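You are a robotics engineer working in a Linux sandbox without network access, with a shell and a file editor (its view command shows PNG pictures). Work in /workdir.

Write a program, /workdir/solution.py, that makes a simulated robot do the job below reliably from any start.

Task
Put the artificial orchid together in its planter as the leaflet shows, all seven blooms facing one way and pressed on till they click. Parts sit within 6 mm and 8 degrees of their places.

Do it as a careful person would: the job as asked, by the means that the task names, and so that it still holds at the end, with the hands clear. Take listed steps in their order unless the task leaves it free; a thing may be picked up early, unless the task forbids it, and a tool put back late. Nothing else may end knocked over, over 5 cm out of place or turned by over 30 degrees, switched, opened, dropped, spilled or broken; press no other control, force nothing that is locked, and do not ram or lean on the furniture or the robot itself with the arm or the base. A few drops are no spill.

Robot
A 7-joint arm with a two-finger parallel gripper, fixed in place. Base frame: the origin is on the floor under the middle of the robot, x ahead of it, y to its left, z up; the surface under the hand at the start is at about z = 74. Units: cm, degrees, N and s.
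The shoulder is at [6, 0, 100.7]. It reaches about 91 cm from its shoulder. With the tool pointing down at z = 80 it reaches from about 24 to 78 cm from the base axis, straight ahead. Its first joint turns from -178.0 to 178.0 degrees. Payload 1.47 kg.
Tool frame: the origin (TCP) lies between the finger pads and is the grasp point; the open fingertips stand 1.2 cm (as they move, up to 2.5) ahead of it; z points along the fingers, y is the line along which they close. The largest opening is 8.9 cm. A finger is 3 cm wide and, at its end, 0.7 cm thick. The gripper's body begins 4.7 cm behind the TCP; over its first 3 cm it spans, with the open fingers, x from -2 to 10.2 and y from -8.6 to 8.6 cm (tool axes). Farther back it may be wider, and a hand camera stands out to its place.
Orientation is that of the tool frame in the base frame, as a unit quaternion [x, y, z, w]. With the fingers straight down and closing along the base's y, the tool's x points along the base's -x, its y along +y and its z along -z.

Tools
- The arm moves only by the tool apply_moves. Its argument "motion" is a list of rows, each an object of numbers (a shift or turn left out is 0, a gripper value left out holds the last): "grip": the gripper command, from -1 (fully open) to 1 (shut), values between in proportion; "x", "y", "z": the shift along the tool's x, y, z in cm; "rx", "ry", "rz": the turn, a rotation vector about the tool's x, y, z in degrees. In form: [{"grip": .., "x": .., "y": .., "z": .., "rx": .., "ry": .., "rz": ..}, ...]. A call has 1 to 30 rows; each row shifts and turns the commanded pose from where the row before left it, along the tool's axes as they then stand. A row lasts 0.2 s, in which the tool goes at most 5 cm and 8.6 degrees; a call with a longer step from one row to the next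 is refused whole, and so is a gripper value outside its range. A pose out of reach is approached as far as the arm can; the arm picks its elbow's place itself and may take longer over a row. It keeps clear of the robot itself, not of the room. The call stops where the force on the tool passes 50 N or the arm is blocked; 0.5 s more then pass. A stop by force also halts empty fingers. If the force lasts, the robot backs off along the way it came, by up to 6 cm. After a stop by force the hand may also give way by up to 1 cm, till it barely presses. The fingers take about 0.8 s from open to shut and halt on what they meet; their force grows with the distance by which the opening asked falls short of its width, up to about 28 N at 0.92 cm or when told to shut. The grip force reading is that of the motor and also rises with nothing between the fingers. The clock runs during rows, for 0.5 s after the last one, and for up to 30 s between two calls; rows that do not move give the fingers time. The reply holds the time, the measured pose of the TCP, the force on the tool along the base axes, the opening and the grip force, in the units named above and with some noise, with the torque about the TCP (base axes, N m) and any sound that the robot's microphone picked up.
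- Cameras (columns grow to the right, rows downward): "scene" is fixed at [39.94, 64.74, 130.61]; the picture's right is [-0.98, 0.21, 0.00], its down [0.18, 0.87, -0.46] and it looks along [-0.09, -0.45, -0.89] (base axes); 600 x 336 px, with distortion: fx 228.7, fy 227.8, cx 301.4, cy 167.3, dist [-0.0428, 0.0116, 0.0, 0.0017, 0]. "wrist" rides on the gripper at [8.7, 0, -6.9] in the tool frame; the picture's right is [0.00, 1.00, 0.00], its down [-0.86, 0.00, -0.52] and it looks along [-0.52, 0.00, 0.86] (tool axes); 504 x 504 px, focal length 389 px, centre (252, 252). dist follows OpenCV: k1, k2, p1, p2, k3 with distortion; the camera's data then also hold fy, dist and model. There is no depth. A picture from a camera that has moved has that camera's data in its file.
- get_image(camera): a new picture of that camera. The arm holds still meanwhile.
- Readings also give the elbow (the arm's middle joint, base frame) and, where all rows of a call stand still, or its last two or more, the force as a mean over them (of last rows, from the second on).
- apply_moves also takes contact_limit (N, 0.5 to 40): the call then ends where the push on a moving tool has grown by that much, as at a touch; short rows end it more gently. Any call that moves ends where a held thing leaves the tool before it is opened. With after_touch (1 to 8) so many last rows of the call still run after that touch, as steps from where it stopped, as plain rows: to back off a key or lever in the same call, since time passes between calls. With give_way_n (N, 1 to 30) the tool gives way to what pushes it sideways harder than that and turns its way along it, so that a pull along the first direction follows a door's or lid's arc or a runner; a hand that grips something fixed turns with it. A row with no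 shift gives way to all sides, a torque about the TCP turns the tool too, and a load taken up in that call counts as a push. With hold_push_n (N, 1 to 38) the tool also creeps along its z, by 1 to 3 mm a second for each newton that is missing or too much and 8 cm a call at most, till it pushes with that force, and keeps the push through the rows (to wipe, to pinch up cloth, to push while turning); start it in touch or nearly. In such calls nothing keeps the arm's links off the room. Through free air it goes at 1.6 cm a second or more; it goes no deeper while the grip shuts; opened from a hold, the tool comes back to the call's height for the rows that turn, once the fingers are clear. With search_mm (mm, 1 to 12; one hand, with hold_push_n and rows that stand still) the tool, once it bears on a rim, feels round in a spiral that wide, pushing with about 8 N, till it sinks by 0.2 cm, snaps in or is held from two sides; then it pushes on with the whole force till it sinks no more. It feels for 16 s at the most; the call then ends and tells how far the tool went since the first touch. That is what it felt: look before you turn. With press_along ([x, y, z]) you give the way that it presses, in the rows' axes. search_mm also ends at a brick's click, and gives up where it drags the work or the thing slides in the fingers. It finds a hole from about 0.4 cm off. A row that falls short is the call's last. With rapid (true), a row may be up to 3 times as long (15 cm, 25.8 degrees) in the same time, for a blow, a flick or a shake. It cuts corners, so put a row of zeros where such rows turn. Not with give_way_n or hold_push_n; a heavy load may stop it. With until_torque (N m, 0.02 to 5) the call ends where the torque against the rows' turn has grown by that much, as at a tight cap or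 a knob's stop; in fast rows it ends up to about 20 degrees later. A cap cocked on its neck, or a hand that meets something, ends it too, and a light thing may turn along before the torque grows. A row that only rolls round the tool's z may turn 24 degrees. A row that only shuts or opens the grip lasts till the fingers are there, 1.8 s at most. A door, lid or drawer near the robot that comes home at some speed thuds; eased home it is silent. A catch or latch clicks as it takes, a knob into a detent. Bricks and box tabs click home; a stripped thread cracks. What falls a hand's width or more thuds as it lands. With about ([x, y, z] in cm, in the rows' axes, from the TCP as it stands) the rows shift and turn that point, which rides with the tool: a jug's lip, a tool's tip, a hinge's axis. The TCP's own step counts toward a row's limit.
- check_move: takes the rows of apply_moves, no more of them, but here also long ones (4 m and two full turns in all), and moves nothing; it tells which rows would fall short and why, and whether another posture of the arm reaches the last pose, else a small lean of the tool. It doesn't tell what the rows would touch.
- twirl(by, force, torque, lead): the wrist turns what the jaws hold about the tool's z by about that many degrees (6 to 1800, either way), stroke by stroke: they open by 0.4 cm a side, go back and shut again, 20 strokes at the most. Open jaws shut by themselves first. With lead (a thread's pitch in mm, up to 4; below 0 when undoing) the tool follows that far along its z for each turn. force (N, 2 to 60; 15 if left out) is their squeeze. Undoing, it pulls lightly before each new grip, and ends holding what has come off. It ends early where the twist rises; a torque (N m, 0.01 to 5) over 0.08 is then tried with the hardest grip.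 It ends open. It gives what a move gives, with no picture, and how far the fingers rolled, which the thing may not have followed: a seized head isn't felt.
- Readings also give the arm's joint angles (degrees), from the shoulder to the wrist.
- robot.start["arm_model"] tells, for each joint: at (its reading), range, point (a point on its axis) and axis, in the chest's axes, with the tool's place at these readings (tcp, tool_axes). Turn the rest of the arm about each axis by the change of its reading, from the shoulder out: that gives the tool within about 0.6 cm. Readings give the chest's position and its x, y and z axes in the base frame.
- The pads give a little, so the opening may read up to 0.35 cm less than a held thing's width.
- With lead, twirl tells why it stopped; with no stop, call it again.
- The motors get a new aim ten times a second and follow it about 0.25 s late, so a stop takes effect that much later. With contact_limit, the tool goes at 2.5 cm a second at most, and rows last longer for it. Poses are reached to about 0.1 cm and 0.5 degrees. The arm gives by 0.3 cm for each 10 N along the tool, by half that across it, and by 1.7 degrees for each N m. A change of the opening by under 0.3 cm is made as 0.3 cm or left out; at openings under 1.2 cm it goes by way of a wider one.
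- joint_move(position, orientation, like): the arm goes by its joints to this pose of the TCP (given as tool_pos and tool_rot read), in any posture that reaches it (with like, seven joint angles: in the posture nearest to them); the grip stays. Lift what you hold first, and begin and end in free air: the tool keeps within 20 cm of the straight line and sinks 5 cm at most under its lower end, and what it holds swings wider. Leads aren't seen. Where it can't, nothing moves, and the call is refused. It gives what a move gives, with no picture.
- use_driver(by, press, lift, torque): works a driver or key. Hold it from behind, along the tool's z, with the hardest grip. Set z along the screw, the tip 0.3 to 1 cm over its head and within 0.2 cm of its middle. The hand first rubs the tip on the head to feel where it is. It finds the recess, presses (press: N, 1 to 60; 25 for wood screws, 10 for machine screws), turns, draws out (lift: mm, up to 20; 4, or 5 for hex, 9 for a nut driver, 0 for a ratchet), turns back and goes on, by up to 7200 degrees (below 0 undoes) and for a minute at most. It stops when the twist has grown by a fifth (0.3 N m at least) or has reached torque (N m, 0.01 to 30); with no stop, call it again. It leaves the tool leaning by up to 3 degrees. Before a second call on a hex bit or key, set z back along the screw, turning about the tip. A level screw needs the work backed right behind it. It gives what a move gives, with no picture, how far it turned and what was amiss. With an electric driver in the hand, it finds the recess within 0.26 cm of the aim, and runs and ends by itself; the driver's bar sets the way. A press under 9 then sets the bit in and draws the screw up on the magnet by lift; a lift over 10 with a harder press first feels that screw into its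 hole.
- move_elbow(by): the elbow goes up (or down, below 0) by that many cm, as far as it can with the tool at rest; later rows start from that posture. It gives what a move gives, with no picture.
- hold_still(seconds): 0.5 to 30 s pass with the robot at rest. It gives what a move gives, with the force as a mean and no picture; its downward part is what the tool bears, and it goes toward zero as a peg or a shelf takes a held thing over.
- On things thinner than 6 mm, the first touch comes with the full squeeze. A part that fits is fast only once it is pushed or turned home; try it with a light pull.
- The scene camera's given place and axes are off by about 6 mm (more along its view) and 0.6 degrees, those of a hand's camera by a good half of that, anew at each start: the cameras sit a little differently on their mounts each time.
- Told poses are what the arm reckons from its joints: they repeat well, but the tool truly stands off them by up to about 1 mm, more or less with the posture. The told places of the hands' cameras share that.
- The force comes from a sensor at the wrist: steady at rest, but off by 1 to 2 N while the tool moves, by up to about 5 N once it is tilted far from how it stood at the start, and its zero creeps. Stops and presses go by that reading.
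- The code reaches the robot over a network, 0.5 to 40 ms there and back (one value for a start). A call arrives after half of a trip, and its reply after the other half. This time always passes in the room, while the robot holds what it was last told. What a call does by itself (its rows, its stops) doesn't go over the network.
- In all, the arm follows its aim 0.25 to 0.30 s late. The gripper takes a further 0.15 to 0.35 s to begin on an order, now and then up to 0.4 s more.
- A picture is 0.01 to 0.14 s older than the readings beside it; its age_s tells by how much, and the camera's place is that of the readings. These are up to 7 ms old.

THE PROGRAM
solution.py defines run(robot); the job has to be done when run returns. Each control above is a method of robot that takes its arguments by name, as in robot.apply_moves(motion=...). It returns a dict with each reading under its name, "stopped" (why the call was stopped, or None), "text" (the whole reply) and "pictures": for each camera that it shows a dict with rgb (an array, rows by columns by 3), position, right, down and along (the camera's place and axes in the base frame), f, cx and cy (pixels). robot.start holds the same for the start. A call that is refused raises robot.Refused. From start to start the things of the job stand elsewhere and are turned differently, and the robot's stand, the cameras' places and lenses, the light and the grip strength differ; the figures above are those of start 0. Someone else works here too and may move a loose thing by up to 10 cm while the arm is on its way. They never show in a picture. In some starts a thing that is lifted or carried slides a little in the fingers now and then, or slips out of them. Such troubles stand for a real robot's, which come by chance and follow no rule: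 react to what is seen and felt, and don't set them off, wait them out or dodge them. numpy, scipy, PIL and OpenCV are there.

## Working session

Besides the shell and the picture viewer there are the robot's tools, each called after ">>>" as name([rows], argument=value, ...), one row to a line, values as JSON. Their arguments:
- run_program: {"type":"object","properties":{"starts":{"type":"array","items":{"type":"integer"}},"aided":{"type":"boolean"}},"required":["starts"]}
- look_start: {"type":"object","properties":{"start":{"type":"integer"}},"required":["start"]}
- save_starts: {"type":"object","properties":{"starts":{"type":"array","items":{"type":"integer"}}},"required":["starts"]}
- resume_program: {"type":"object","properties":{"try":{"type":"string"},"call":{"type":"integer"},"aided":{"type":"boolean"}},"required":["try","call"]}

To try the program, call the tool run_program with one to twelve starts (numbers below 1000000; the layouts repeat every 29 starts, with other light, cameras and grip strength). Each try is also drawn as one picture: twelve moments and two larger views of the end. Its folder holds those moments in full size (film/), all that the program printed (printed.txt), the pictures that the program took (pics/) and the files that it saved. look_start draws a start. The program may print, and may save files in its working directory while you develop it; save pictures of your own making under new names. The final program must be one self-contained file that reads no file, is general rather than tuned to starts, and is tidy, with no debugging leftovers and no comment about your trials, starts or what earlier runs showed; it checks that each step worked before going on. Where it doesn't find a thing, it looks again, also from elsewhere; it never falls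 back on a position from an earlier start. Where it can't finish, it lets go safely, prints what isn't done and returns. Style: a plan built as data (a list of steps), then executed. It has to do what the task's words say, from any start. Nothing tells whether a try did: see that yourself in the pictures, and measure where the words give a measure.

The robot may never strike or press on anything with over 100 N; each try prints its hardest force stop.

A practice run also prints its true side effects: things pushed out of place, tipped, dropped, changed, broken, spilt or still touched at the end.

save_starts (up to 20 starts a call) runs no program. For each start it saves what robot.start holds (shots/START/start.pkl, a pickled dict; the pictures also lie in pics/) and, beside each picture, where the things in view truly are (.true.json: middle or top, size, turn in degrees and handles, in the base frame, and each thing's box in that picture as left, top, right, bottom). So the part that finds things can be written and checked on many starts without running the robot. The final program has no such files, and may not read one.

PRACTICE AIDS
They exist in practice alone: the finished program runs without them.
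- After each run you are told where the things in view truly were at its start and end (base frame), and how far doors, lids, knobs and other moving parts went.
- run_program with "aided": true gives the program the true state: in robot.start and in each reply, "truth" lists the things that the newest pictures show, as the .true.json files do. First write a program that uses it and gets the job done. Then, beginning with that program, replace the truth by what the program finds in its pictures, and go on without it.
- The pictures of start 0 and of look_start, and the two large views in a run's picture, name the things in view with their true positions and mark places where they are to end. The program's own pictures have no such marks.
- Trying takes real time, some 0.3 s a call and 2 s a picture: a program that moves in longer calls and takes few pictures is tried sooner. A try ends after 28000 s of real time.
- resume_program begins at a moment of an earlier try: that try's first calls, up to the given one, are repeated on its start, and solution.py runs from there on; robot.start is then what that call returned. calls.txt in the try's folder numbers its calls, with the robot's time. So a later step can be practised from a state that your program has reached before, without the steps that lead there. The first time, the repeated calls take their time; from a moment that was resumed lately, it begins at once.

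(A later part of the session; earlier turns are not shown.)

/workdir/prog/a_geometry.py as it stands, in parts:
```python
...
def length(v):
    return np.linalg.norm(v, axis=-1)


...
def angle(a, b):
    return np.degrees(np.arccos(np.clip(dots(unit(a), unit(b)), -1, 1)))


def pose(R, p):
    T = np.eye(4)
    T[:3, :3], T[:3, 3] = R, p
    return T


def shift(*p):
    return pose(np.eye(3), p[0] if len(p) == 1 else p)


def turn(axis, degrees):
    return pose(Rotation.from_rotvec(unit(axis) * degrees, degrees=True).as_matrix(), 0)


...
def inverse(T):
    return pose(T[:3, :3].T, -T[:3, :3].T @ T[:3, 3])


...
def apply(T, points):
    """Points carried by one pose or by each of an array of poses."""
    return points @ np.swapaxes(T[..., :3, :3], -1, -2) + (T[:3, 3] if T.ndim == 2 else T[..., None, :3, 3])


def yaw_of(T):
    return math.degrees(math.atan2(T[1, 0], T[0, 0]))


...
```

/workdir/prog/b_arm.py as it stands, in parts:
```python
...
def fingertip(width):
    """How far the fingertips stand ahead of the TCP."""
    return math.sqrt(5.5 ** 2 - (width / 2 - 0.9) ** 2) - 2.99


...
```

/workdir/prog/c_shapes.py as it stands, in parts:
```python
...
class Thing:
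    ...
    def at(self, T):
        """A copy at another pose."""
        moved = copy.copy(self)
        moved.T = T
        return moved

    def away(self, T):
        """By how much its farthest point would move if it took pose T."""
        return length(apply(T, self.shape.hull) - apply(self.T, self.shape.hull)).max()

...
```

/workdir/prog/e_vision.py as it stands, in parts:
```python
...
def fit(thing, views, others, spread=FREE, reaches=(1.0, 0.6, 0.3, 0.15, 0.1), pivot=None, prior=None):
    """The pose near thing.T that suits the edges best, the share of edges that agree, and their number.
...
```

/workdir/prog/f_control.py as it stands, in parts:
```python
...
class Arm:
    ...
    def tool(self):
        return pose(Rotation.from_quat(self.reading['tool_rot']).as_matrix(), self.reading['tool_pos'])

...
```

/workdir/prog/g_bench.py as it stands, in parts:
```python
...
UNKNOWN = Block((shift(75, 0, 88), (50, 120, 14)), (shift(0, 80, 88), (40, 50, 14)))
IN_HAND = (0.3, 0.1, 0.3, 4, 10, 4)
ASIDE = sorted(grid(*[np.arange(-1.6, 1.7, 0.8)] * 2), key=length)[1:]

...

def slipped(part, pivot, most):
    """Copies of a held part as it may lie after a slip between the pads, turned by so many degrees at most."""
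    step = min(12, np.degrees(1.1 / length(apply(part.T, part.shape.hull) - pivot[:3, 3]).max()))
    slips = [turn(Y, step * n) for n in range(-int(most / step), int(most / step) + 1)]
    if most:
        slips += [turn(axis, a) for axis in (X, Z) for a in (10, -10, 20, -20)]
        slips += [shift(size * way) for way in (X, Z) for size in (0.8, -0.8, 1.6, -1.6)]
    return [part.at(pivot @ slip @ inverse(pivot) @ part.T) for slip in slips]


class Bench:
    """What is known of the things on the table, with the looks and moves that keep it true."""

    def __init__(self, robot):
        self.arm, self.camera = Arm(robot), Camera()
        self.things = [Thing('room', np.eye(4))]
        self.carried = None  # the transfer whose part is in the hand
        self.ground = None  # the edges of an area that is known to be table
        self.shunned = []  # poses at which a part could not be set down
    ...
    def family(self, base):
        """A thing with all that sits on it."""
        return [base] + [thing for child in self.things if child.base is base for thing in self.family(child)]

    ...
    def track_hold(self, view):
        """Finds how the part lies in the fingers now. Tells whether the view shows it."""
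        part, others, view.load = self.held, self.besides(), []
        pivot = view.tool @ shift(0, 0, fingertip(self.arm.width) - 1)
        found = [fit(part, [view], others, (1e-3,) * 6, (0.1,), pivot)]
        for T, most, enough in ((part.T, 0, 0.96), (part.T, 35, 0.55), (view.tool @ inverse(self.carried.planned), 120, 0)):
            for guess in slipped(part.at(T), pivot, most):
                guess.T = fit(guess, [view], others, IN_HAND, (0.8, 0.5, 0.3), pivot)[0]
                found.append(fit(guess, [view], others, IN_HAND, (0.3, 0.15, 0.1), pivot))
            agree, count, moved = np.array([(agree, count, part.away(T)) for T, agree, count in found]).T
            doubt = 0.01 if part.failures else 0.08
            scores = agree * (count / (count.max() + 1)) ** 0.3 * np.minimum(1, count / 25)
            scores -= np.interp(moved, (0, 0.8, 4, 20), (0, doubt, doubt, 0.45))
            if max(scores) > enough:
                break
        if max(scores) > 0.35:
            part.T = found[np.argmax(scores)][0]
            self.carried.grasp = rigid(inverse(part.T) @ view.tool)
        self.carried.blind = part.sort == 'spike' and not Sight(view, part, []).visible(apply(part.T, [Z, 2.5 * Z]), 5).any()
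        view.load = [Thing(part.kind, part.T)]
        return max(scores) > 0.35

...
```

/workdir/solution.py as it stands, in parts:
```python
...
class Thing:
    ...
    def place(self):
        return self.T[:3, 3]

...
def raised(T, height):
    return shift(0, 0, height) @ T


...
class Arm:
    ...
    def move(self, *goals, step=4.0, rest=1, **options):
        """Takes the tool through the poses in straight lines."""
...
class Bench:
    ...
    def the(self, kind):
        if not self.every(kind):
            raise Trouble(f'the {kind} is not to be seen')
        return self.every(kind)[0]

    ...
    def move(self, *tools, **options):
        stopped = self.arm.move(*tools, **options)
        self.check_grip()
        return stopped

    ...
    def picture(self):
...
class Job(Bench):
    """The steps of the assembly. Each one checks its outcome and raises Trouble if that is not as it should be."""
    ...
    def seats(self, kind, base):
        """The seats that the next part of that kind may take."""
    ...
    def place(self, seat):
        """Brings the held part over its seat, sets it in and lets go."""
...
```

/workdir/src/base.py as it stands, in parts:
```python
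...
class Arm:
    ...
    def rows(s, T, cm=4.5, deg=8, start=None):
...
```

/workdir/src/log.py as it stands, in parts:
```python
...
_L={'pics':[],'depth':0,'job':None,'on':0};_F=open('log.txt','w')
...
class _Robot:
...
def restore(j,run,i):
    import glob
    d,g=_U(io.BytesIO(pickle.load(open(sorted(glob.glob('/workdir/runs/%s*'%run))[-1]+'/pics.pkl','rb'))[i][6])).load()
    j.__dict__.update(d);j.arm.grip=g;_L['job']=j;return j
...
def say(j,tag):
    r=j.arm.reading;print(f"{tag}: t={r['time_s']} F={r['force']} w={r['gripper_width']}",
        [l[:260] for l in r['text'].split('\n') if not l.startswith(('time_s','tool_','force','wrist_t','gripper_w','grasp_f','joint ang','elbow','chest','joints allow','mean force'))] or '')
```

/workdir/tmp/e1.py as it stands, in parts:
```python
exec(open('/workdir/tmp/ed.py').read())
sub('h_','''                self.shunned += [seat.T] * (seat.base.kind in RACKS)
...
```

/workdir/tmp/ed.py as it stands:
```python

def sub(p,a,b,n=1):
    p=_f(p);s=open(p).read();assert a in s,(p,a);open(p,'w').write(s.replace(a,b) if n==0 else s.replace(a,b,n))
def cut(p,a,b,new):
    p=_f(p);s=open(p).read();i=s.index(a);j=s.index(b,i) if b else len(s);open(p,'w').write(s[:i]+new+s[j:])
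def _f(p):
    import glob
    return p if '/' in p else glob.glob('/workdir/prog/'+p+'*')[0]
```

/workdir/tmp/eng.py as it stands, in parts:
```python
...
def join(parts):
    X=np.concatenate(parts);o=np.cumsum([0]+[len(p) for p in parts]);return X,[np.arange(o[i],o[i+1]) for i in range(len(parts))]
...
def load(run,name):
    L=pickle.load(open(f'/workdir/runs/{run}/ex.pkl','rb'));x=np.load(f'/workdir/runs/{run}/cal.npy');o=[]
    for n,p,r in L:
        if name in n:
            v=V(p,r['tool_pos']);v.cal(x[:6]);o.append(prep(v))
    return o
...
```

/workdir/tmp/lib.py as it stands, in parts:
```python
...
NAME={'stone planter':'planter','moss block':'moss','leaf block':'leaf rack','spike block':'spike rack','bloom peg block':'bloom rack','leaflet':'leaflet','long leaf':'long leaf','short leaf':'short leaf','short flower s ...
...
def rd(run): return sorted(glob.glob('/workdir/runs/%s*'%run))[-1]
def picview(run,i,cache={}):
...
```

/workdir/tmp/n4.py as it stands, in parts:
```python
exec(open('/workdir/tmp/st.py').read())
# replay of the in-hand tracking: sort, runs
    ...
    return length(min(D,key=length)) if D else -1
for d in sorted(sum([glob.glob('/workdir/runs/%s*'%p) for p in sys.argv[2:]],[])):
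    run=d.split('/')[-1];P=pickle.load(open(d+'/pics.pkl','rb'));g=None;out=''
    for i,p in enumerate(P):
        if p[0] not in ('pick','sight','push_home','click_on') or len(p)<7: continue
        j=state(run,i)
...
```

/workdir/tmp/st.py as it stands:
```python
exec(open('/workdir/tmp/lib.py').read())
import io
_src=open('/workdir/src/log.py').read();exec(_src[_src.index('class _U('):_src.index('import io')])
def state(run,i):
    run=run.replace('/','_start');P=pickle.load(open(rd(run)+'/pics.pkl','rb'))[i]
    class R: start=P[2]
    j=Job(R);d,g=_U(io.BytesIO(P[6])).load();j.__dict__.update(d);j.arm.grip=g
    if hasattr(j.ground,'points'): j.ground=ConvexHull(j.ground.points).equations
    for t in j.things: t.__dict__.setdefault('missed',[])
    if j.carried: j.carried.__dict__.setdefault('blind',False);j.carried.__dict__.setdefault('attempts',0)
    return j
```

View /workdir/tmp/a.png

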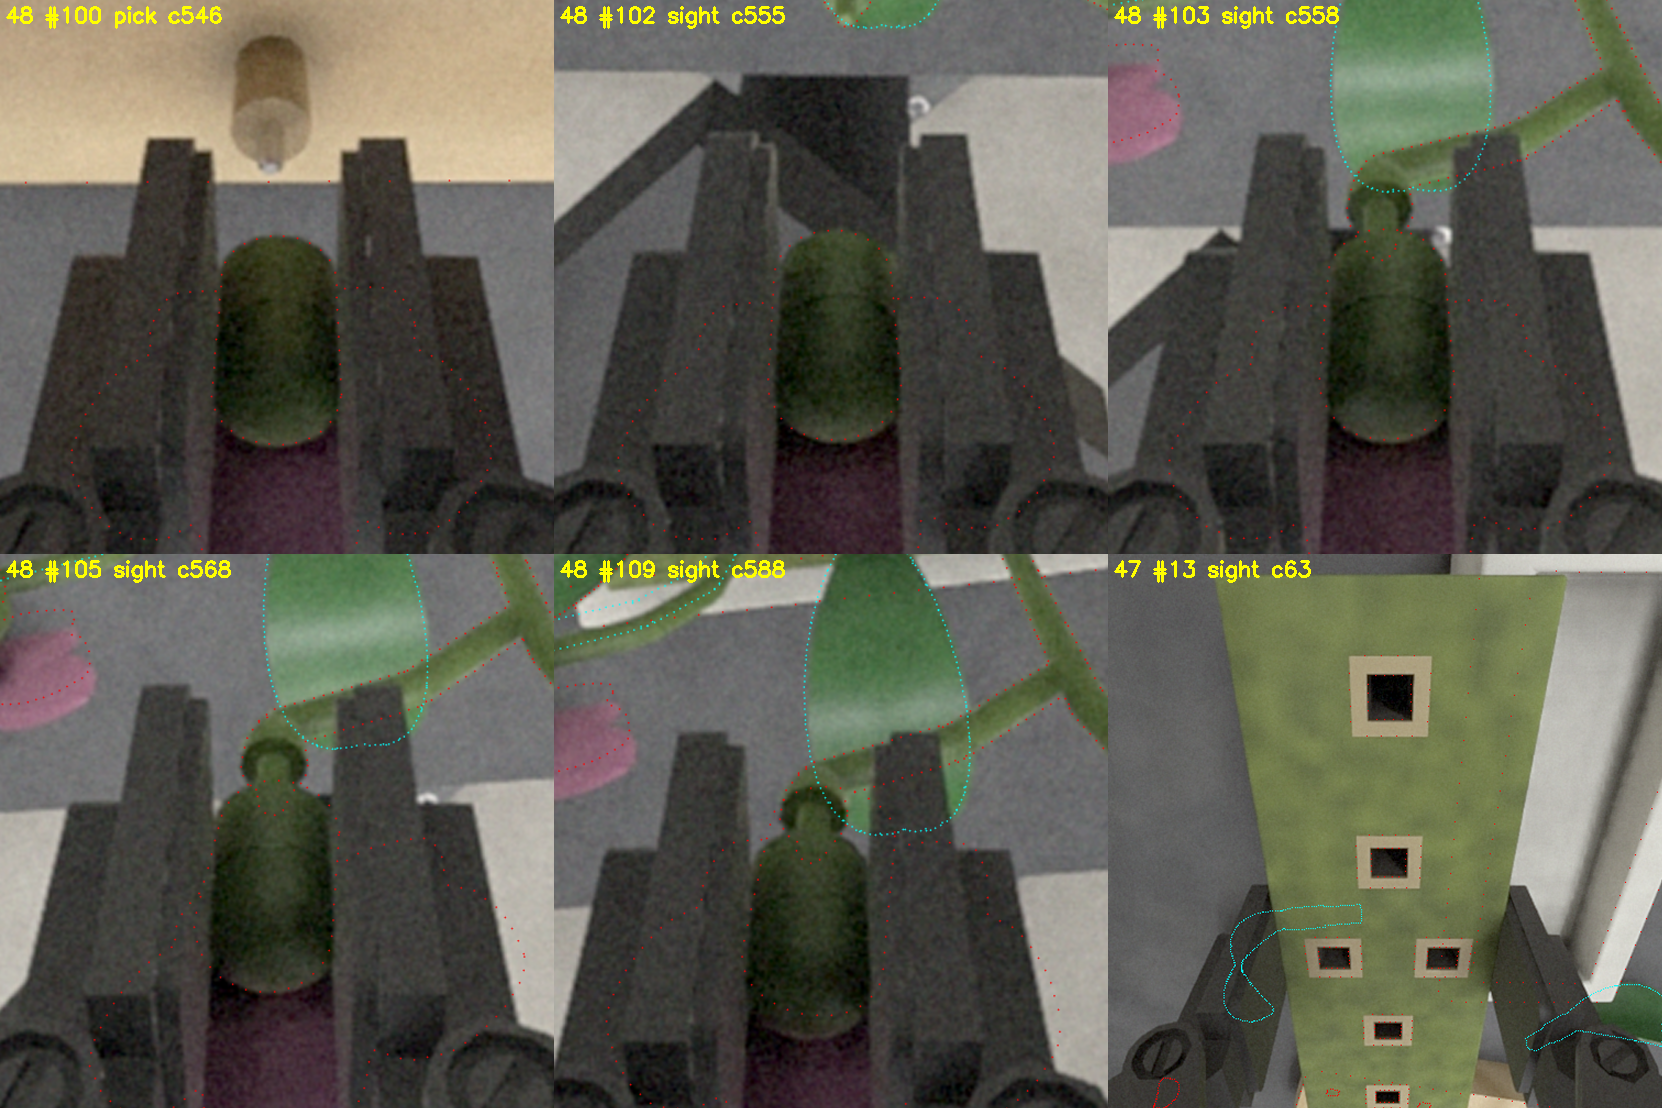

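```bash
cd /workdir && cat > tmp/n5.py <<'E'
exec(open('/workdir/tmp/st.py').read())
# real motion of held parts in the tool frame, from the truth
SEQ=[]
for d in sorted(sum([glob.glob('/workdir/runs/%s*'%p) for p in sys.argv[1:]],[])):
    run=d.split('/')[-1];P=pickle.load(open(d+'/pics.pkl','rb'));cur=None
    for i,p in enumerate(P):
        if p[0] not in ('pick','sight','push_home','click_on') or len(p)<7 or not p[4]: continue
        j=state(run,i)
        if not j.held: continue
        t=j.held;c=apply(t.T,(t.shape.hull.min(0)+t.shape.hull.max(0))/2)
        D=[x for x in p[4] if isinstance(x,dict) and NAME.get(x['name'],x['name'])==t.kind]
        if p[0]=='pick': cur=dict(run=run,kind=t.kind,fam=j.carried.family.name,pics=[]);SEQ.append(cur)
        if not D or cur is None: continue
        x=min(D,key=lambda x:length(c-x['centre']))
        if length(c-x['centre'])>4: continue
        if not SEQ[:-1] and p[0]=='pick': print(x)
        cur['pics'].append((i,p[0],apply(inverse(j.arm.tool),np.array(x['centre'])),apply(inverse(j.arm.tool),c),x.get('turn'),yaw_of(t.T)))
pickle.dump(SEQ,open('/workdir/tmp/seq.pkl','wb'))
for s in SEQ:
    C=np.array([p[2] for p in s['pics']]);
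    if len(C)<2: continue
    d=np.diff(C,axis=0);k=np.flatnonzero(length(d)>.25)
    if len(k): print(s['run'][:3]+s['run'][-2:],s['kind'],s['fam'],' '.join('%d.#%d%s%s/%s'%(q+1,s['pics'][q+1][0],s['pics'][q+1][1][0],d[q].round(1).tolist(),(s['pics'][q+1][3]-s['pics'][q][3]).round(1).tolist()) for q in k[:3]).replace(', ',','))
print(len(SEQ))
E
python tmp/n5.py 039 040 041 042
```

```text
{'name': 'moss block', 'centre': [44.3, 9.3, 80.9], 'size': [17.0, 5.6, 4.0], 'yaw': -53.0, 'tilt': 0, 'foot_top_z': [78.9, 82.9]}
03941 moss sides 1.#13s[-0.1,-0.1,0.7]/[0.0,0.0,0.7]
03941 short leaf faces 1.#47s[-0.6,-0.0,0.7]/[-0.6,0.1,0.7]
03942 tall spike bend 1.#101s[0.1,0.2,0.1]/[-0.0,0.0,0.1]
03944 short spike bend 4.#71s[-0.4,0.1,0.2]/[-0.2,0.1,0.1]
03946 moss sides 1.#13s[-0.0,0.1,0.3]/[-0.0,0.0,0.3]
04146 short leaf edges 4.#54p[0.2,0.0,-0.1]/[0.3,0.0,-0.0]
04146 short leaf faces 1.#58s[0.3,-0.1,0.0]/[0.3,-0.1,0.0]
04146 short spike stem 1.#65s[0.1,0.5,0.4]/[0.1,0.4,0.3]
04147 moss sides 2.#23s[-0.2,-0.0,0.8]/[-0.1,0.0,0.8]
04147 short leaf faces 1.#61s[0.0,-0.2,-0.3]/[-0.0,-0.1,-0.3]
04253 short spike bend 4.#109s[-0.4,-0.0,0.2]/[-0.7,-0.2,0.3] 8.#122s[-1.1,-0.0,0.5]/[-0.4,-0.0,0.4] 10.#133s[-0.3,-0.5,0.2]/[0.4,-0.5,0.6]
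04254 short spike bend 1.#85s[0.2,-0.1,0.2]/[0.3,-0.0,0.1]
351
```

```bash
cd /workdir && sed -i "s/x.get('turn'),yaw_of(t.T))/x.get('yaw'),yaw_of(t.T),x.get('tilt'),angle(t.T[:3,2],Z))/" tmp/n5.py && python tmp/n5.py 039 040 041 042 >/dev/null; cat > tmp/n6.py <<'E'
import pickle,numpy as np
S=pickle.load(open('/workdir/tmp/seq.pkl','rb'));L=np.linalg.norm
w=lambda a:(a+180)%360-180
B=[s for s in S if s['kind']=='bloom' and s['fam']=='cap' and len(s['pics'])>3]
print(len(B),[ (p[4],round(p[5]),p[6],round(p[7])) for p in B[0]['pics']])
off=np.median([w(s['pics'][3][4]-s['pics'][3][5]) for s in B]);print(off)
for k in range(4):
    E=np.array([s['pics'][k][3]-s['pics'][k][2] for s in B]);Y=np.array([w(s['pics'][k][4]-s['pics'][k][5]-off) for s in B]);T=np.array([s['pics'][k][6]-s['pics'][k][7] for s in B])
    print(k,'pos',np.percentile(L(E,axis=1),[50,90,97,100]).round(2),'yaw',np.percentile(abs(Y),[50,90,97,100]).round(1),'tilt',np.percentile(abs(T),[50,90,97,100]).round(1))
for s in B:
    p=s['pics'][3]
    if L(p[3]-p[2])>.3 or abs(w(p[4]-p[5]-off))>3.5 or p[6]>3: print(s['run'],[(q[0],round(float(L(q[3]-q[2])),1),round(w(q[4]-q[5]-off)),q[6],round(q[7])) for q in s['pics'][:5]])
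E
python tmp/n6.py
```

```text
134 [(-50.0, -140, 5, 5), (-40.0, -130, 1, 1), (-40.0, -130, 2, 2), (-40.0, -130, 2, 1)]
89.91492903130685
0 pos [0.22 0.29 0.33 0.49] yaw [ 0.3  1.2  3.6 87.1] tilt [0.6 1.3 3.  4.4]
1 pos [0.23 0.3  0.37 0.49] yaw [0.3 0.8 3.5 6.5] tilt [0.5 0.9 1.6 4.3]
2 pos [0.23 0.31 0.39 0.52] yaw [0.3 1.1 2.6 4.6] tilt [0.5 0.9 2.4 5.6]
3 pos [0.23 0.32 0.39 0.49] yaw [0.3 1.  3.3 4.8] tilt [0.5 1.  3.1 8.9]
039_start36 [(92, 0.2, -1, 3, 4), (93, 0.2, -1, 2, 1), (94, 0.2, -2, 2, 5), (95, 0.3, -4, 5, 2)]
039_start36 [(105, 0.3, -2, 3, 6), (106, 0.3, -1, 4, 3), (107, 0.3, -3, 6, 0), (108, 0.3, -2, 6, 2)]
039_start42 [(72, 0.2, 0, 3, 4), (73, 0.3, 0, 1, 1), (74, 0.4, 0, 1, 1), (75, 0.3, 0, 2, 2)]
039_start42 [(78, 0.3, 0, 2, 3), (79, 0.4, 0, 2, 2), (80, 0.4, 0, 1, 1), (81, 0.4, 0, 1, 1)]
039_start42 [(84, 0.2, -1, 3, 4), (85, 0.4, 0, 2, 2), (86, 0.4, -1, 2, 2), (87, 0.3, 0, 1, 1)]
039_start42 [(107, 0.3, 0, 2, 3), (108, 0.4, 0, 2, 1), (109, 0.4, 0, 2, 1), (110, 0.4, 0, 2, 2)]
039_start42 [(113, 0.2, 0, 4, 5), (114, 0.3, 0, 2, 2), (115, 0.4, 0, 2, 1), (116, 0.4, 0, 2, 1)]
039_start42 [(119, 0.2, -1, 2, 3), (120, 0.4, -1, 2, 2), (121, 0.4, 0, 2, 1), (122, 0.4, -1, 2, 2)]
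039_start42 [(125, 0.3, 0, 3, 4), (126, 0.4, 0, 2, 2), (127, 0.4, 0, 2, 2), (128, 0.3, 0, 2, 2)]
039_start43 [(114, 0.1, -1, 6, 2), (115, 0.1, -1, 4, 1), (116, 0.1, -1, 4, 2), (117, 0.1, -5, 5, 2)]
039_start43 [(126, 0.2, 1, 3, 2), (127, 0.2, 0, 2, 1), (128, 0.2, 0, 2, 1), (129, 0.2, -4, 2, 1)]
039_start45 [(121, 0.4, 1, 2, 5), (122, 0.3, -1, 3, 2), (123, 0.3, -2, 4, 2), (124, 0.3, -1, 4, 2)]
039_start47 [(86, 0.3, 0, 3, 4), (87, 0.3, 0, 2, 1), (88, 0.2, 0, 2, 2), (89, 0.3, 0, 2, 1)]
041_start46 [(77, 0.2, 0, 2, 2), (78, 0.3, 0, 2, 1), (79, 0.2, 0, 2, 1), (80, 0.3, 0, 1, 1)]
041_start47 [(100, 0.2, -2, 3, 5), (101, 0.2, -4, 2, 3), (102, 0.2, -4, 1, 2), (103, 0.2, -4, 1, 1)]
041_start48 [(87, 0.2, 1, 3, 1), (88, 0.2, 0, 3, 1), (89, 0.2, -2, 3, 4), (90, 0.1, -1, 6, 2)]
041_start48 [(100, 0.2, -4, 4, 1), (101, 0.1, -4, 4, 0), (102, 0.3, -3, 5, 6), (103, 0.5, -3, 10, 1), (104, 0.4, -9, 10, 1)]
041_start50 [(121, 0.3, 3, 3, 4), (122, 0.4, 6, 1, 5), (123, 0.4, 2, 5, 2), (124, 0.5, 3, 6, 1)]
041_start52 [(115, 0.5, -1, 6, 3), (116, 0.5, 0, 3, 2), (117, 0.5, 0, 3, 1), (118, 0.5, 0, 3, 1), (119, 0.5, 2, 2, 1)]
042_start55 [(104, 0.3, 0, 2, 3), (105, 0.3, 0, 1, 1), (106, 0.3, 0, 1, 1), (107, 0.3, 0, 1, 1)]
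042_start55 [(110, 0.3, 0, 4, 4), (111, 0.3, 0, 1, 1), (112, 0.3, 0, 1, 2), (113, 0.3, 0, 1, 2)]
042_start56 [(92, 0.2, 0, 4, 5), (93, 0.3, 0, 1, 1), (94, 0.3, 0, 2, 1), (95, 0.3, 0, 2, 1)]
```

```bash
cd /workdir && cat > /tmp/e.py <<'E'
exec(open('/workdir/tmp/ed.py').read())
cut('g_','def slipped(','class Bench:','''def slipped(part, pivot, most, flat):
    """Copies of a held part as it may lie after a slip between the pads, turned by so many degrees at most."""
    step = min(12, np.degrees(1.1 / length(apply(part.T, part.shape.hull) - pivot[:3, 3]).max()))
    slips = [turn(Y, step * n) for n in range(-int(most / step), int(most / step) + 1)]
    if most:
        slips += [turn(axis, a) for axis in (X, Z) for a in (10, -10, 20, -20) if not flat]
        slips += [shift(size * way) for way in (X, Z) for size in (0.8, -0.8, 1.6, -1.6)]
    return [part.at(pivot @ slip @ inverse(pivot) @ part.T) for slip in slips]


''')
cut('g_',"        pivot = view.tool @ shift(0, 0, fingertip(self.arm.width) - 1)","        if max(scores) > 0.35:",'''        pivot = view.tool @ shift(0, 0, fingertip(self.arm.width) - 1)
        flat = self.carried.family.name in ('sides', 'bend', 'cap')  # such grips slip only in the plane of the pads
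        spread = (0.3, 0.1, 0.3, 1, 6, 1) if flat else (0.4, 0.15, 0.4, 6, 12, 6)
        found = [fit(part, [view], others, (1e-3,) * 6, (0.1,), pivot)]
        doubt = (0.3 if part.failures else 0.9) / math.sqrt(max(30, found[0][2]))
        for T, most, enough in ((part.T, 0, 1 - doubt / 2), (part.T, 35, 0.55),
                                (view.tool @ inverse(self.carried.planned), 120, 0)):
            found += [fit(guess, [view], others, spread, (0.8, 0.5, 0.3, 0.3, 0.15, 0.1), pivot)
                      for guess in slipped(part.at(T), pivot, most, flat)]
            agree, count, moved = np.array([(agree, count, part.away(T)) for T, agree, count in found]).T
            scores = agree * np.minimum(1, count / (0.7 * count.max() + 1)) ** 0.4 * np.minimum(1, count / 25)
            scores -= np.interp(moved, (0, 0.6, 4, 20), (0, doubt, doubt, 0.45))
            if max(scores) > enough:
                break
''')
sub('g_',"IN_HAND = (0.3, 0.1, 0.3, 4, 10, 4)\n","")
E
python /tmp/e.py; cat > tmp/n7.py <<'E'
exec(open('/workdir/tmp/st.py').read())
# replay of the in-hand tracking against the truth: part of parts
S=pickle.load(open('/workdir/tmp/seq.pkl','rb'));w=lambda a:(a+180)%360-180
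def odd(s):
    if len(s['pics'])<2: return False
    C=np.array([p[2] for p in s['pics']]);E=np.array([p[3]-p[2] for p in s['pics']])
    return length(np.diff(C,axis=0)).max()>.25 or length(E-E[0]).max()>.22 or len(C)>5 or max(abs(p[6]-p[7]) for p in s['pics'])>3 and s['kind']=='bloom'
sel=[s for k,s in enumerate(S) if s['pics'] and s['pics'][0][1]=='pick' and (odd(s) or k%9==0 or s['fam'] not in ('cap','faces','stem','bend','sides','edges') or (s['fam']=='faces' and k%3==0))]
k,n=map(int,sys.argv[1:3]);R=[]
for s in sel[k::n]:
    g=None;rows=[];t0=time.time()
    for i,name,tc,oc,ty,oy,tt,ot in s['pics'][:9]:
        j=state(s['run'],i);v,_=picview(s['run'],i)
        if g is None: g=j.carried.planned
        j.carried.grasp=g;t=j.held;t.T=v.tool@inverse(g);ok=j.track_hold(v);g=j.carried.grasp
        c=apply(inverse(j.arm.tool)@t.T,(t.shape.hull.min(0)+t.shape.hull.max(0))/2)
        rows.append((i,ok,oc-tc,c-tc,w(oy-ty),w(yaw_of(t.T)-ty),ot-tt,angle(t.T[:3,2],Z)-tt,tt))
    R.append((s['run'],s['kind'],s['fam'],rows,time.time()-t0))
pickle.dump(R,open('/workdir/tmp/n7_%d.pkl'%k,'wb'))
E
cat > tmp/n8.py <<'E'
import pickle,numpy as np
R=sum([pickle.load(open('/workdir/tmp/n7_%d.pkl'%k,'rb')) for k in (0,1)],[]);L=np.linalg.norm;w=lambda a:(a+45)%90-45
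for fam in sorted({r[2] for r in R}):
    A=[x for r in R if r[2]==fam for x in r[3]];U=[x for x in A if x[8]<25] or A
    P=lambda v:np.percentile(np.abs(v),[50,90,100]).round(1).tolist()
    print(fam,len(A),'pos',P([L(x[2]) for x in A]),P([L(x[3]) for x in A]),'yaw',P([w(x[4]) for x in U]),P([w(x[5]) for x in U]),'tilt',P([x[6] for x in U]),P([x[7] for x in U]),'notok',sum(not x[1] for x in A))
for r in R:
    if any(L(x[3])>max(.45,L(x[2])+.12) or not x[1] or x[8]<25 and (abs(w(x[5]))>3.5 or abs(x[7])>4) for x in r[3]): print(r[0],r[1],r[2],' '.join('#%d %.1f/%.1f y%.0f t%.0f%s'%(x[0],L(x[2]),L(x[3]),w(x[5])*(x[8]<25),x[7]*(x[8]<25),'' if x[1] else 'F') for x in r[3]))
print(len(R),sum(r[4] for r in R))
E
(python tmp/n7.py 0 2 & python tmp/n7.py 1 2; wait); python tmp/n8.py
```

```text
bend 65 pos [0.2, 1.9, 2.0] [0.3, 1.5, 2.6] yaw [0.4, 1.2, 1.9] [0.3, 0.7, 0.9] tilt [0.6, 1.8, 4.5] [0.4, 1.9, 4.3] notok 0
cap 97 pos [0.2, 0.5, 0.8] [0.2, 0.5, 0.8] yaw [0.7, 4.0, 21.0] [0.5, 2.3, 7.6] tilt [0.8, 4.4, 12.1] [0.7, 1.9, 3.6] notok 0
collar 4 pos [0.2, 1.6, 2.2] [0.2, 1.5, 2.1] yaw [1.3, 11.6, 15.9] [0.9, 11.4, 15.9] tilt [0.4, 0.6, 0.6] [0.2, 0.5, 0.6] notok 1
edges 59 pos [0.2, 0.2, 0.2] [0.2, 0.2, 0.2] yaw [0.3, 0.5, 0.7] [0.3, 0.5, 0.6] tilt [0.2, 0.9, 1.0] [0.2, 0.6, 0.8] notok 0
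faces 178 pos [0.1, 0.2, 0.5] [0.1, 0.2, 0.6] yaw [0.6, 1.4, 3.8] [0.5, 1.5, 3.0] tilt [0.6, 1.4, 2.7] [0.6, 1.1, 3.1] notok 0
petals 30 pos [0.3, 0.4, 0.5] [0.3, 0.4, 0.4] yaw [0.2, 0.4, 0.7] [0.3, 0.6, 0.9] tilt [0.6, 1.8, 2.3] [0.4, 1.4, 1.8] notok 0
sides 36 pos [0.1, 0.1, 0.1] [0.1, 0.1, 0.2] yaw [0.3, 0.4, 0.5] [0.3, 0.4, 0.5] tilt [0.2, 0.3, 0.4] [0.2, 0.4, 0.6] notok 0
stem 48 pos [0.3, 2.8, 3.1] [0.3, 0.5, 0.6] yaw [0.3, 1.0, 4.0] [0.3, 0.8, 1.4] tilt [0.7, 11.2, 15.5] [0.5, 1.0, 2.5] notok 0
039_start41 short leaf faces #46 0.2/0.2 y-0 t-0 #47 0.1/0.6 y3 t-0 #48 0.2/0.5 y3 t2 #49 0.1/0.6 y3 t3 #50 0.1/0.5 y3 t3
039_start45 bloom cap #121 0.4/0.4 y2 t0 #122 0.3/0.5 y7 t-0 #123 0.3/0.5 y7 t0 #124 0.3/0.4 y7 t-0
042_start54 short leaf collar #66 2.2/2.1 y-0 t-0F
042_start55 short spike bend #62 0.2/0.6 y-0 t-2 #63 0.2/0.6 y1 t-1 #64 0.1/0.6 y1 t-0 #65 0.1/0.6 y1 t-0 #66 0.1/0.5 y1 t2
039_start36 bloom cap #105 0.3/0.3 y2 t1 #106 0.3/0.3 y7 t-1 #107 0.3/0.2 y8 t-1 #108 0.3/0.1 y8 t-1
039_start42 short spike bend #65 0.5/0.6 y-1 t-1 #66 0.3/1.3 y-1 t-1 #67 0.3/1.2 y-1 t-1 #68 0.3/1.2 y-1 t-1 #69 0.2/1.2 y-1 t0
039_start42 tall spike bend #100 0.3/0.6 y0 t0 #101 0.3/0.6 y0 t0 #102 0.3/0.6 y-0 t0 #103 0.3/0.7 y-0 t-0 #104 0.3/0.7 y-0 t1
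039_start47 long leaf faces #25 0.1/0.2 y0 t0 #26 0.1/0.1 y-0 t-1 #27 0.1/0.1 y-0 t-1 #28 0.2/0.2 y-0 t-1 #29 0.2/0.5 y-2 t2
039_start47 tall spike bend #104 1.9/2.5 y-0 t-0 #105 2.0/2.6 y-0 t4 #106 2.0/2.6 y0 t4 #107 1.9/2.5 y-0 t4 #108 2.0/2.6 y0 t4 #109 1.9/1.6 y-0 t0 #110 1.9/1.6 y-1 t0 #111 1.9/1.5 y-1 t0 #112 1.9/1.5 y-0 t0
041_start50 bloom cap #121 0.3/0.2 y-1 t0 #122 0.4/0.2 y-7 t0 #123 0.4/0.2 y-7 t-0 #124 0.5/0.2 y-8 t0
041_start52 bloom cap #115 0.5/0.5 y-0 t-4 #116 0.5/0.5 y-0 t-1 #117 0.5/0.5 y0 t-2 #118 0.5/0.5 y0 t-2 #119 0.5/0.5 y-0 t-1 #120 0.6/0.5 y0 t-2 #121 0.5/0.8 y-0 t-2 #122 0.5/0.8 y0 t-0 #123 0.5/0.8 y-0 t0
042_start53 short spike bend #105 0.1/0.1 y1 t-0 #106 0.1/0.1 y-0 t-1 #107 0.2/0.3 y0 t-0 #108 0.2/0.3 y0 t-0 #109 0.3/0.2 y0 t1 #110 0.1/0.1 y0 t-1 #111 0.4/0.0 y0 t0 #112 1.1/0.2 y-0 t0 #122 0.7/0.6 y1 t4
109 527.9241228103638
```

```bash
cd /workdir && cat > tmp/n9.py <<'E'
exec(open('/workdir/tmp/st.py').read())
S=pickle.load(open('/workdir/tmp/seq.pkl','rb'));w=lambda a:(a+180)%360-180
from collections import Counter
C=Counter()
for s in S:
    if s['kind']!='bloom' or s['fam']!='cap' or len(s['pics'])<4 or s['pics'][0][1]!='pick' or s['pics'][0][6]>20: continue
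    P=pickle.load(open(rd(s['run'])+'/pics.pkl','rb'));j=state(s['run'],s['pics'][0][0]);G=j.carried.planned
    Y=[]
    for p in s['pics'][:4]:
        T=pose(Rotation.from_quat(P[p[0]][2]['tool_rot']).as_matrix(),0)@inverse(G);Y.append(round(w(p[4]-90-yaw_of(T))))
    key=(G[:3,0].round(1).tolist()[0],round(G[0,3],1),round(G[2,3],1));big=np.abs(Y).max()>2
    C[key,big]+=1
    if big: print(s['run'],s['pics'][0][0],key,Y,[p[6] for p in s['pics'][:4]],[P[p[0]][2]['gripper_width'] for p in s['pics'][:4]])
print(sorted(C.items()))
E
python tmp/n9.py
```

```text
039_start36 80 (1.0, np.float64(-1.0), np.float64(3.3)) [-4, -4, -4, -4] [5, 1, 2, 2] [1.43, 1.43, 1.43, 1.43]
039_start36 105 (-1.0, np.float64(-1.0), np.float64(2.7)) [-2, -7, -8, -8] [3, 4, 6, 6] [1.43, 1.43, 1.43, 1.43]
039_start36 111 (1.0, np.float64(-1.0), np.float64(3.3)) [-5, -4, -5, -5] [5, 2, 2, 2] [1.43, 1.43, 1.43, 1.43]
039_start36 123 (1.0, np.float64(-1.0), np.float64(2.7)) [0, 5, 6, 10] [5, 2, 1, 3] [1.43, 1.43, 1.43, 1.41]
039_start41 67 (1.0, np.float64(-1.0), np.float64(3.3)) [1, 1, 1, 4] [2, 2, 2, 2] [1.43, 1.43, 1.43, 1.43]
039_start41 73 (1.0, np.float64(-1.0), np.float64(2.7)) [0, -12, -12, -11] [3, 1, 2, 2] [1.43, 1.39, 1.39, 1.39]
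039_start41 92 (1.0, np.float64(-1.0), np.float64(2.7)) [0, -9, -8, -8] [4, 4, 1, 2] [1.43, 1.43, 1.43, 1.43]
039_start41 110 (1.0, np.float64(-1.0), np.float64(2.7)) [0, 6, 6, 6] [4, 2, 1, 1] [1.43, 1.43, 1.43, 1.43]
039_start42 78 (1.0, np.float64(-1.0), np.float64(2.7)) [3, 4, 3, 4] [2, 2, 1, 1] [1.43, 1.43, 1.43, 1.43]
039_start42 107 (1.0, np.float64(-1.0), np.float64(2.7)) [4, 3, 3, 3] [2, 2, 2, 2] [1.43, 1.43, 1.43, 1.43]
039_start43 83 (1.0, np.float64(-1.0), np.float64(3.3)) [-4, -4, -3, -4] [2, 2, 1, 2] [1.44, 1.44, 1.44, 1.44]
039_start43 95 (1.0, np.float64(-1.0), np.float64(2.7)) [-3, -2, -2, -2] [3, 2, 2, 2] [1.44, 1.44, 1.44, 1.44]
039_start44 101 (1.0, np.float64(-1.0), np.float64(2.7)) [3, 4, 3, 3] [3, 1, 1, 1] [1.44, 1.44, 1.44, 1.44]
039_start44 113 (1.0, np.float64(-1.0), np.float64(3.0)) [-3, -2, -2, -3] [2, 1, 1, 1] [1.44, 1.44, 1.44, 1.44]
039_start44 119 (1.0, np.float64(-1.0), np.float64(2.7)) [-5, -5, -5, -5] [3, 1, 1, 2] [1.44, 1.44, 1.44, 1.44]
039_start45 98 (1.0, np.float64(-1.0), np.float64(2.7)) [4, 4, 3, 3] [2, 2, 2, 2] [1.44, 1.44, 1.44, 1.44]
039_start45 121 (-1.0, np.float64(-1.0), np.float64(2.7)) [-2, -7, -8, -8] [2, 3, 4, 4] [1.44, 1.44, 1.44, 1.44]
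039_start45 133 (1.0, np.float64(-1.0), np.float64(3.0)) [-5, -5, -5, -5] [2, 2, 2, 1] [1.44, 1.44, 1.44, 1.44]
039_start45 139 (1.0, np.float64(-1.0), np.float64(2.7)) [1, 4, 4, 4] [3, 2, 2, 2] [1.44, 1.44, 1.44, 1.44]
039_start46 124 (1.0, np.float64(-1.0), np.float64(3.0)) [-5, -5, -5, -5] [2, 2, 2, 2] [1.45, 1.45, 1.45, 1.45]
039_start47 92 (1.0, np.float64(-1.0), np.float64(2.7)) [1, 1, 1, 7] [4, 2, 2, 2] [1.44, 1.44, 1.44, 1.44]
040_start52 111 (1.0, np.float64(-1.0), np.float64(2.7)) [-3, -2, -3, -3] [3, 2, 2, 2] [1.44, 1.44, 1.44, 1.44]
041_start46 102 (1.0, np.float64(-1.0), np.float64(3.3)) [-3, -3, -3, -3] [4, 2, 1, 2] [1.45, 1.45, 1.45, 1.45]
041_start46 108 (1.0, np.float64(-1.0), np.float64(3.0)) [-4, -4, -4, -3] [4, 1, 2, 1] [1.45, 1.45, 1.45, 1.45]
041_start46 114 (1.0, np.float64(-1.0), np.float64(2.7)) [-4, -4, -4, -4] [3, 2, 1, 2] [1.45, 1.45, 1.45, 1.45]
041_start47 113 (1.0, np.float64(-1.0), np.float64(2.7)) [0, 6, 6, 6] [3, 2, 1, 1] [1.44, 1.44, 1.44, 1.44]
041_start47 131 (1.0, np.float64(-1.0), np.float64(2.7)) [-1, -7, -7, -7] [3, 1, 2, 2] [1.44, 1.44, 1.44, 1.44]
041_start50 121 (-1.0, np.float64(-1.0), np.float64(3.0)) [2, 7, 7, 8] [3, 1, 5, 6] [1.43, 1.43, 1.43, 1.43]
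041_start51 98 (1.0, np.float64(-1.0), np.float64(3.3)) [-5, -5, -5, -5] [3, 1, 2, 1] [1.44, 1.44, 1.44, 1.44]
041_start51 104 (1.0, np.float64(-1.0), np.float64(2.7)) [-3, -3, -3, -4] [2, 2, 2, 2] [1.44, 1.44, 1.44, 1.44]
041_start52 78 (1.0, np.float64(-1.0), np.float64(2.7)) [-2, -3, -3, -2] [3, 2, 2, 2] [1.44, 1.44, 1.44, 1.44]
041_start52 97 (1.0, np.float64(-1.0), np.float64(2.7)) [-3, -3, -3, -3] [2, 2, 2, 2] [1.44, 1.44, 1.44, 1.44]
041_start52 109 (1.0, np.float64(-1.0), np.float64(3.0)) [-4, -3, -3, -3] [3, 2, 2, 2] [1.44, 1.44, 1.44, 1.44]
042_start53 158 (1.0, np.float64(-1.5), np.float64(2.7)) [2, 3, 3, 3] [2, 2, 1, 2] [1.44, 1.44, 1.44, 1.44]
042_start53 183 (1.0, np.float64(-1.0), np.float64(3.0)) [3, 3, 3, 3] [3, 1, 1, 1] [1.44, 1.44, 1.44, 1.44]
042_start54 103 (1.0, np.float64(-1.0), np.float64(2.7)) [-3, -2, -2, -3] [2, 2, 1, 1] [1.44, 1.44, 1.44, 1.44]
042_start54 132 (1.0, np.float64(-1.0), np.float64(3.0)) [1, 11, 11, 11] [4, 1, 2, 2] [1.44, 1.41, 1.41, 1.41]
042_start54 138 (1.0, np.float64(-1.0), np.float64(3.0)) [-1, -1, -8, -7] [3, 1, 2, 2] [1.44, 1.44, 1.44, 1.44]
042_start54 144 (1.0, np.float64(-1.0), np.float64(2.7)) [0, -1, 0, -9] [4, 1, 2, 2] [1.44, 1.44, 1.44, 1.41]
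042_start55 116 (1.0, np.float64(-1.0), np.float64(3.0)) [4, 4, 4, 4] [2, 2, 2, 1] [1.44, 1.44, 1.44, 1.44]
[(((-1.0, np.float64(-1.0), np.float64(2.7)), np.False_), 12), (((-1.0, np.float64(-1.0), np.float64(2.7)), np.True_), 2), (((-1.0, np.float64(-1.0), np.float64(3.0)), np.False_), 1), (((-1.0, np.float64(-1.0), np.float64(3.0)), np.True_), 1), (((-1.0, np.float64(-1.0), np.float64(3.3)), np.False_), 1), (((-1.0, np.float64(-0.8), np.float64(2.7)), np.False_), 1), (((-1.0, np.float64(-0.8), np.float64(3.3)), np.False_), 1), (((-0.7, np.float64(-2.1), np.float64(2.1)), np.False_), 1), (((0.9, np.float64(-1.8), np.float64(2.3)), np.False_), 1), (((1.0, np.float64(-1.5), np.float64(2.7)), np.False_), 3), (((1.0, np.float64(-1.5), np.float64(2.7)), np.True_), 1), (((1.0, np.float64(-1.5), np.float64(3.0)), np.False_), 2), (((1.0, np.float64(-1.0), np.float64(2.7)), np.False_), 34), (((1.0, np.float64(-1.0), np.float64(2.7)), np.True_), 21), (((1.0, np.float64(-1.0), np.float64(3.0)), np.False_), 6), (((1.0, np.float64(-1.0), np.float64(3.0)), np.True_), 9), (((1.0, np.float64(-1.0), np.float64(3.3)), np.False_), 28), (((1.0, np.float64(-1.0), np.float64(3.3)), np.True_), 6)]
```

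```bash
cd /workdir && python - <<'E'
import pickle
P=pickle.load(open('/workdir/runs/042_start55/pics.pkl','rb'))
for i in range(66,76): print(i,P[i][0],P[i][5],P[i][2]['time_s'])
E
cat > tmp/t1.py <<'E'

def run(robot):
    R=_Robot(robot);j=restore(Job(R),'042_start55',71);seat=j.carried.seat=j.seats('bloom',j.the('short spike'))[0]
    def tr(tag):
        v=j.picture();b=[x for x in _L['truth'] if 'bloom' in x['name'] and x['centre'][2]>90 or 'short flower' in x['name']]
        print(tag,[(x['centre'],x['yaw'],x['tilt']) for x in b],'F',j.arm.force,'M',j.arm.reading['wrist_torque'],j.arm.width)
    def rel(seat):
        tr('clicked');T0=j.arm.tool
        for a in (4,8,12,16):
            j.move(seat.T@turn(Z,a)@inverse(seat.T)@T0,step=.3,rest=2);tr('turn %d'%a)
        T1=j.arm.tool
        for h in (.2,.4,.6,.9,1.3,2):
            j.move(raised(T1,h),step=.2,rest=2);tr('up %.1f'%h);say(j,'')
    j.release=rel;j.place(seat)
E
(cat prog/*.py src/log.py tmp/t1.py) > solution.py
```

```text
66 push_home 340 505.8
67 release 344 511.9
68 take 354 528.4
69 pick 360 534.6
70 sight 367 543.3
71 sight 370 546.7
72 sight 373 551.0
73 release 388 584.6
74 take 394 593.1
75 pick 400 599.2
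```

>>> resume_program(try="042_start55", call=370, aided=true)

```text
start 55: the program crashed; ended at 589 s after 4 calls; force stops 0; side effects: orchid bloom4 is still touched; picture: runs/043_start55/film.png
truly, at the start (base frame, cm): stone planter middle [54.3, 3.3, 77.5], turned 67.0 degrees; moss block middle [35.3, 4.5, 76.0], turned 177.0 degrees; long leaf middle [31.3, 23.3, 75.3], turned -156.0 degrees; long leaf middle [60.1, 37.4, 78.7], turned 92.0 degrees; short leaf middle [44.3, 18.8, 75.2], turned 115.0 degrees; short leaf middle [41.9, 37.0, 75.2], turned 91.0 degrees; short flower spike middle [53.7, -25.4, 82.7], turned -89.0 degrees; tall flower spike middle [59.3, -24.9, 86.7], turned -89.0 degrees; orchid bloom middle [44.0, -12.9, 78.5], turned -95.0 degrees; orchid bloom middle [43.4, -19.6, 78.5], turned -95.0 degrees; orchid bloom middle [42.8, -26.4, 78.5], turned -95.0 degrees; orchid bloom middle [42.1, -33.2, 78.5], turned -95.0 degrees; orchid bloom middle [36.9, -15.6, 78.5], turned -95.0 degrees; orchid bloom middle [36.3, -22.4, 78.5], turned -95.0 degrees; orchid bloom middle [35.7, -29.2, 78.5], turned -95.0 degrees; leaf block middle [56.6, 33.2, 75.5], turned -88.0 degrees
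truly, at the end (base frame, cm): stone planter middle [55.8, 9.5, 77.5], turned 66.0 degrees; moss block middle [55.8, 9.5, 80.4], turned 66.0 degrees; long leaf middle [50.7, -2.1, 84.2], turned -114.0 degrees; long leaf middle [60.9, 21.0, 84.2], turned 66.0 degrees; short leaf middle [50.8, 11.6, 84.2], turned 156.0 degrees; short leaf middle [61.1, 7.2, 85.5], turned -24.0 degrees; short flower spike middle [51.3, -0.6, 88.2], turned 66.0 degrees; tall flower spike middle [59.0, -24.9, 86.7], turned -89.0 degrees; orchid bloom middle [44.0, -12.8, 78.5], turned -95.0 degrees; orchid bloom middle [43.3, -19.6, 78.5], turned -95.0 degrees; orchid bloom middle [42.7, -26.4, 78.5], turned -95.0 degrees; orchid bloom middle [49.2, -6.0, 98.3], turned 64.0 degrees; orchid bloom middle [36.9, -15.6, 78.5], turned -95.0 degrees; orchid bloom middle [36.2, -22.3, 78.5], turned -95.0 degrees; orchid bloom middle [35.6, -29.1, 78.5], turned -95.0 degrees; spike block middle [56.5, -23.4, 75.5], turned -89.0 degrees
Traceback (most recent call last):
  File "solution.py", line 2352, in run
    j.release=rel;j.place(seat)
                  ~~~~~~~^^^^^^
  File "solution.py", line 2236, in g
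    try: r=f(s,*a,**k)
           ~^^^^^^^^^^
  File "solution.py", line 1988, in place
    self.sight(seat, [offset(seat.T, part.T)[:3], (0, 0, high), (0, 0, low)])
    ~~~~~~~~~~^^^^^^^^^^^^^^^^^^^^^^^^^^^^^^^^^^^^^^^^^^^^^^^^^^^^^^^^^^^^^^^
  File "solution.py", line 1964, in sight
    views.append(self.picture())
                 ~~~~~~~~~~~~^^
  File "solution.py", line 2279, in _picture
    _L['pics'].append([sys._getframe(1).f_code.co_name,{k:x for k,x in p.items() if k!='rgb'},{k:x for k,x in s.arm.reading.items() if k not in ('pictures','truth')},_state(),_L.get('truth'),_L['calls'],_dump(s)])
                                                                                                                                                                                                           ~~~~~^^^
  File "solution.py", line 2325, in _dump
    b=io.BytesIO();_P(b).dump(({k:v for k,v in j.__dict__.items() if k!='arm'},j.arm.grip));return b.getvalue()
                   ~~~~~~~~~~^^^^^^^^^^^^^^^^^^^^^^^^^^^^^^^^^^^^^^^^^^^^^^^^^^^^^^^^^^^^^^
AttributeError: Can't get local object 'run.<locals>.rel'
```

```bash
cd /workdir && sed -i 's/def rel(seat):/def rel(s,seat):/; s/j.release=rel;/Job.release=rel;/' tmp/t1.py && (cat prog/*.py src/log.py tmp/t1.py) > solution.py
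```

```text
(no output)
```

>>> resume_program(try="042_start55", call=370, aided=true)

```text
start 55: the program ran to its end; ended at 650 s after 53 calls; force stops 0; side effects: orchid bloom4 is still touched; picture: runs/044_start55/film.png
truly, at the start (base frame, cm): stone planter middle [54.3, 3.3, 77.5], turned 67.0 degrees; moss block middle [35.3, 4.5, 76.0], turned 177.0 degrees; long leaf middle [31.3, 23.3, 75.3], turned -156.0 degrees; long leaf middle [60.1, 37.4, 78.7], turned 92.0 degrees; short leaf middle [44.3, 18.8, 75.2], turned 115.0 degrees; short leaf middle [41.9, 37.0, 75.2], turned 91.0 degrees; short flower spike middle [53.7, -25.4, 82.7], turned -89.0 degrees; tall flower spike middle [59.3, -24.9, 86.7], turned -89.0 degrees; orchid bloom middle [44.0, -12.9, 78.5], turned -95.0 degrees; orchid bloom middle [43.4, -19.6, 78.5], turned -95.0 degrees; orchid bloom middle [42.8, -26.4, 78.5], turned -95.0 degrees; orchid bloom middle [42.1, -33.2, 78.5], turned -95.0 degrees; orchid bloom middle [36.9, -15.6, 78.5], turned -95.0 degrees; orchid bloom middle [36.3, -22.4, 78.5], turned -95.0 degrees; orchid bloom middle [35.7, -29.2, 78.5], turned -95.0 degrees; leaf block middle [56.6, 33.2, 75.5], turned -88.0 degrees
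truly, at the end (base frame, cm): stone planter middle [55.8, 9.5, 77.5], turned 66.0 degrees; moss block middle [55.8, 9.5, 80.4], turned 66.0 degrees; long leaf middle [50.7, -2.1, 84.2], turned -114.0 degrees; long leaf middle [60.9, 21.0, 84.2], turned 66.0 degrees; short leaf middle [50.8, 11.6, 84.2], turned 156.0 degrees; short leaf middle [61.1, 7.2, 85.5], turned -24.0 degrees; short flower spike middle [51.6, -0.9, 90.0], turned 68.0 degrees; tall flower spike middle [59.0, -24.9, 86.7], turned -89.0 degrees; orchid bloom middle [44.0, -12.8, 78.5], turned -95.0 degrees; orchid bloom middle [43.3, -19.6, 78.5], turned -95.0 degrees; orchid bloom middle [42.7, -26.4, 78.5], turned -95.0 degrees; orchid bloom middle [49.6, -6.5, 97.1], turned 65.0 degrees; orchid bloom middle [36.9, -15.6, 78.5], turned -95.0 degrees; orchid bloom middle [36.2, -22.3, 78.5], turned -95.0 degrees; orchid bloom middle [35.6, -29.1, 78.5], turned -95.0 degrees; spike block middle [56.5, -23.4, 75.5], turned -89.0 degrees
clicked [([51.5, -0.8, 88.0], 67.0, 3), ([49.4, -6.4, 95.0], 63.0, 3)] F [-0.4 -2.9  5.2] M [0.1, 0.02, -0.02] 1.44
turn 4 [([51.5, -0.8, 88.0], 68.0, 3), ([49.4, -6.4, 95.0], 64.0, 3)] F [ 0.1 -2.4  5.2] M [0.06, 0.0, -0.1] 1.41
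turn 8 [([51.6, -0.8, 88.1], 68.0, 3), ([49.5, -6.4, 95.1], 65.0, 2)] F [ 0.5 -2.6  5.1] M [0.06, -0.09, -0.2] 1.41
turn 12 [([51.6, -0.8, 88.1], 69.0, 3), ([49.6, -6.4, 95.1], 65.0, 2)] F [ 0.5 -3.5  6.1] M [0.05, -0.17, -0.27] 1.41
turn 16 [([51.6, -0.8, 88.1], 69.0, 3), ([49.6, -6.4, 95.1], 65.0, 2)] F [-0.2 -4.3  7.6] M [0.07, -0.15, -0.24] 1.44
up 0.2 [([51.6, -0.8, 88.1], 69.0, 2), ([49.6, -6.3, 95.2], 65.0, 2)] F [ 0.8 -2.7  3.9] M [0.01, -0.13, -0.24] 1.44
: t=637.8 F=[0.8, -2.7, 3.9] w=1.44 
up 0.4 [([51.6, -0.7, 88.2], 68.0, 2), ([49.6, -6.3, 95.2], 65.0, 2)] F [ 1.7  0.8 -0.6] M [0.02, -0.06, -0.14] 1.44
: t=640.1 F=[1.7, 0.8, -0.6] w=1.44 
up 0.6 [([51.6, -0.8, 88.5], 68.0, 2), ([49.6, -6.4, 95.6], 64.0, 2)] F [ 1.   0.3 -0.6] M [-0.01, 0.05, -0.06] 1.44
: t=642.7 F=[1.0, 0.3, -0.6] w=1.44 
up 0.9 [([51.6, -0.9, 88.9], 68.0, 2), ([49.6, -6.5, 96.0], 64.0, 2)] F [ 0.8  0.3 -0.1] M [0.11, 0.06, -0.01] 1.44
: t=645.0 F=[0.8, 0.3, -0.1] w=1.44 
up 1.3 [([51.6, -0.8, 89.3], 68.0, 2), ([49.6, -6.4, 96.4], 64.0, 2)] F [0.8 1.  0.2] M [0.18, 0.06, 0.03] 1.44
: t=647.4 F=[0.8, 1.0, 0.2] w=1.44 
up 2.0 [([51.6, -0.9, 90.0], 68.0, 2), ([49.6, -6.5, 97.1], 65.0, 2)] F [ 1.1 -0.1  0.2] M [0.1, 0.04, -0.04] 1.44
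: t=650.1 F=[1.1, -0.1, 0.2] w=1.44
```

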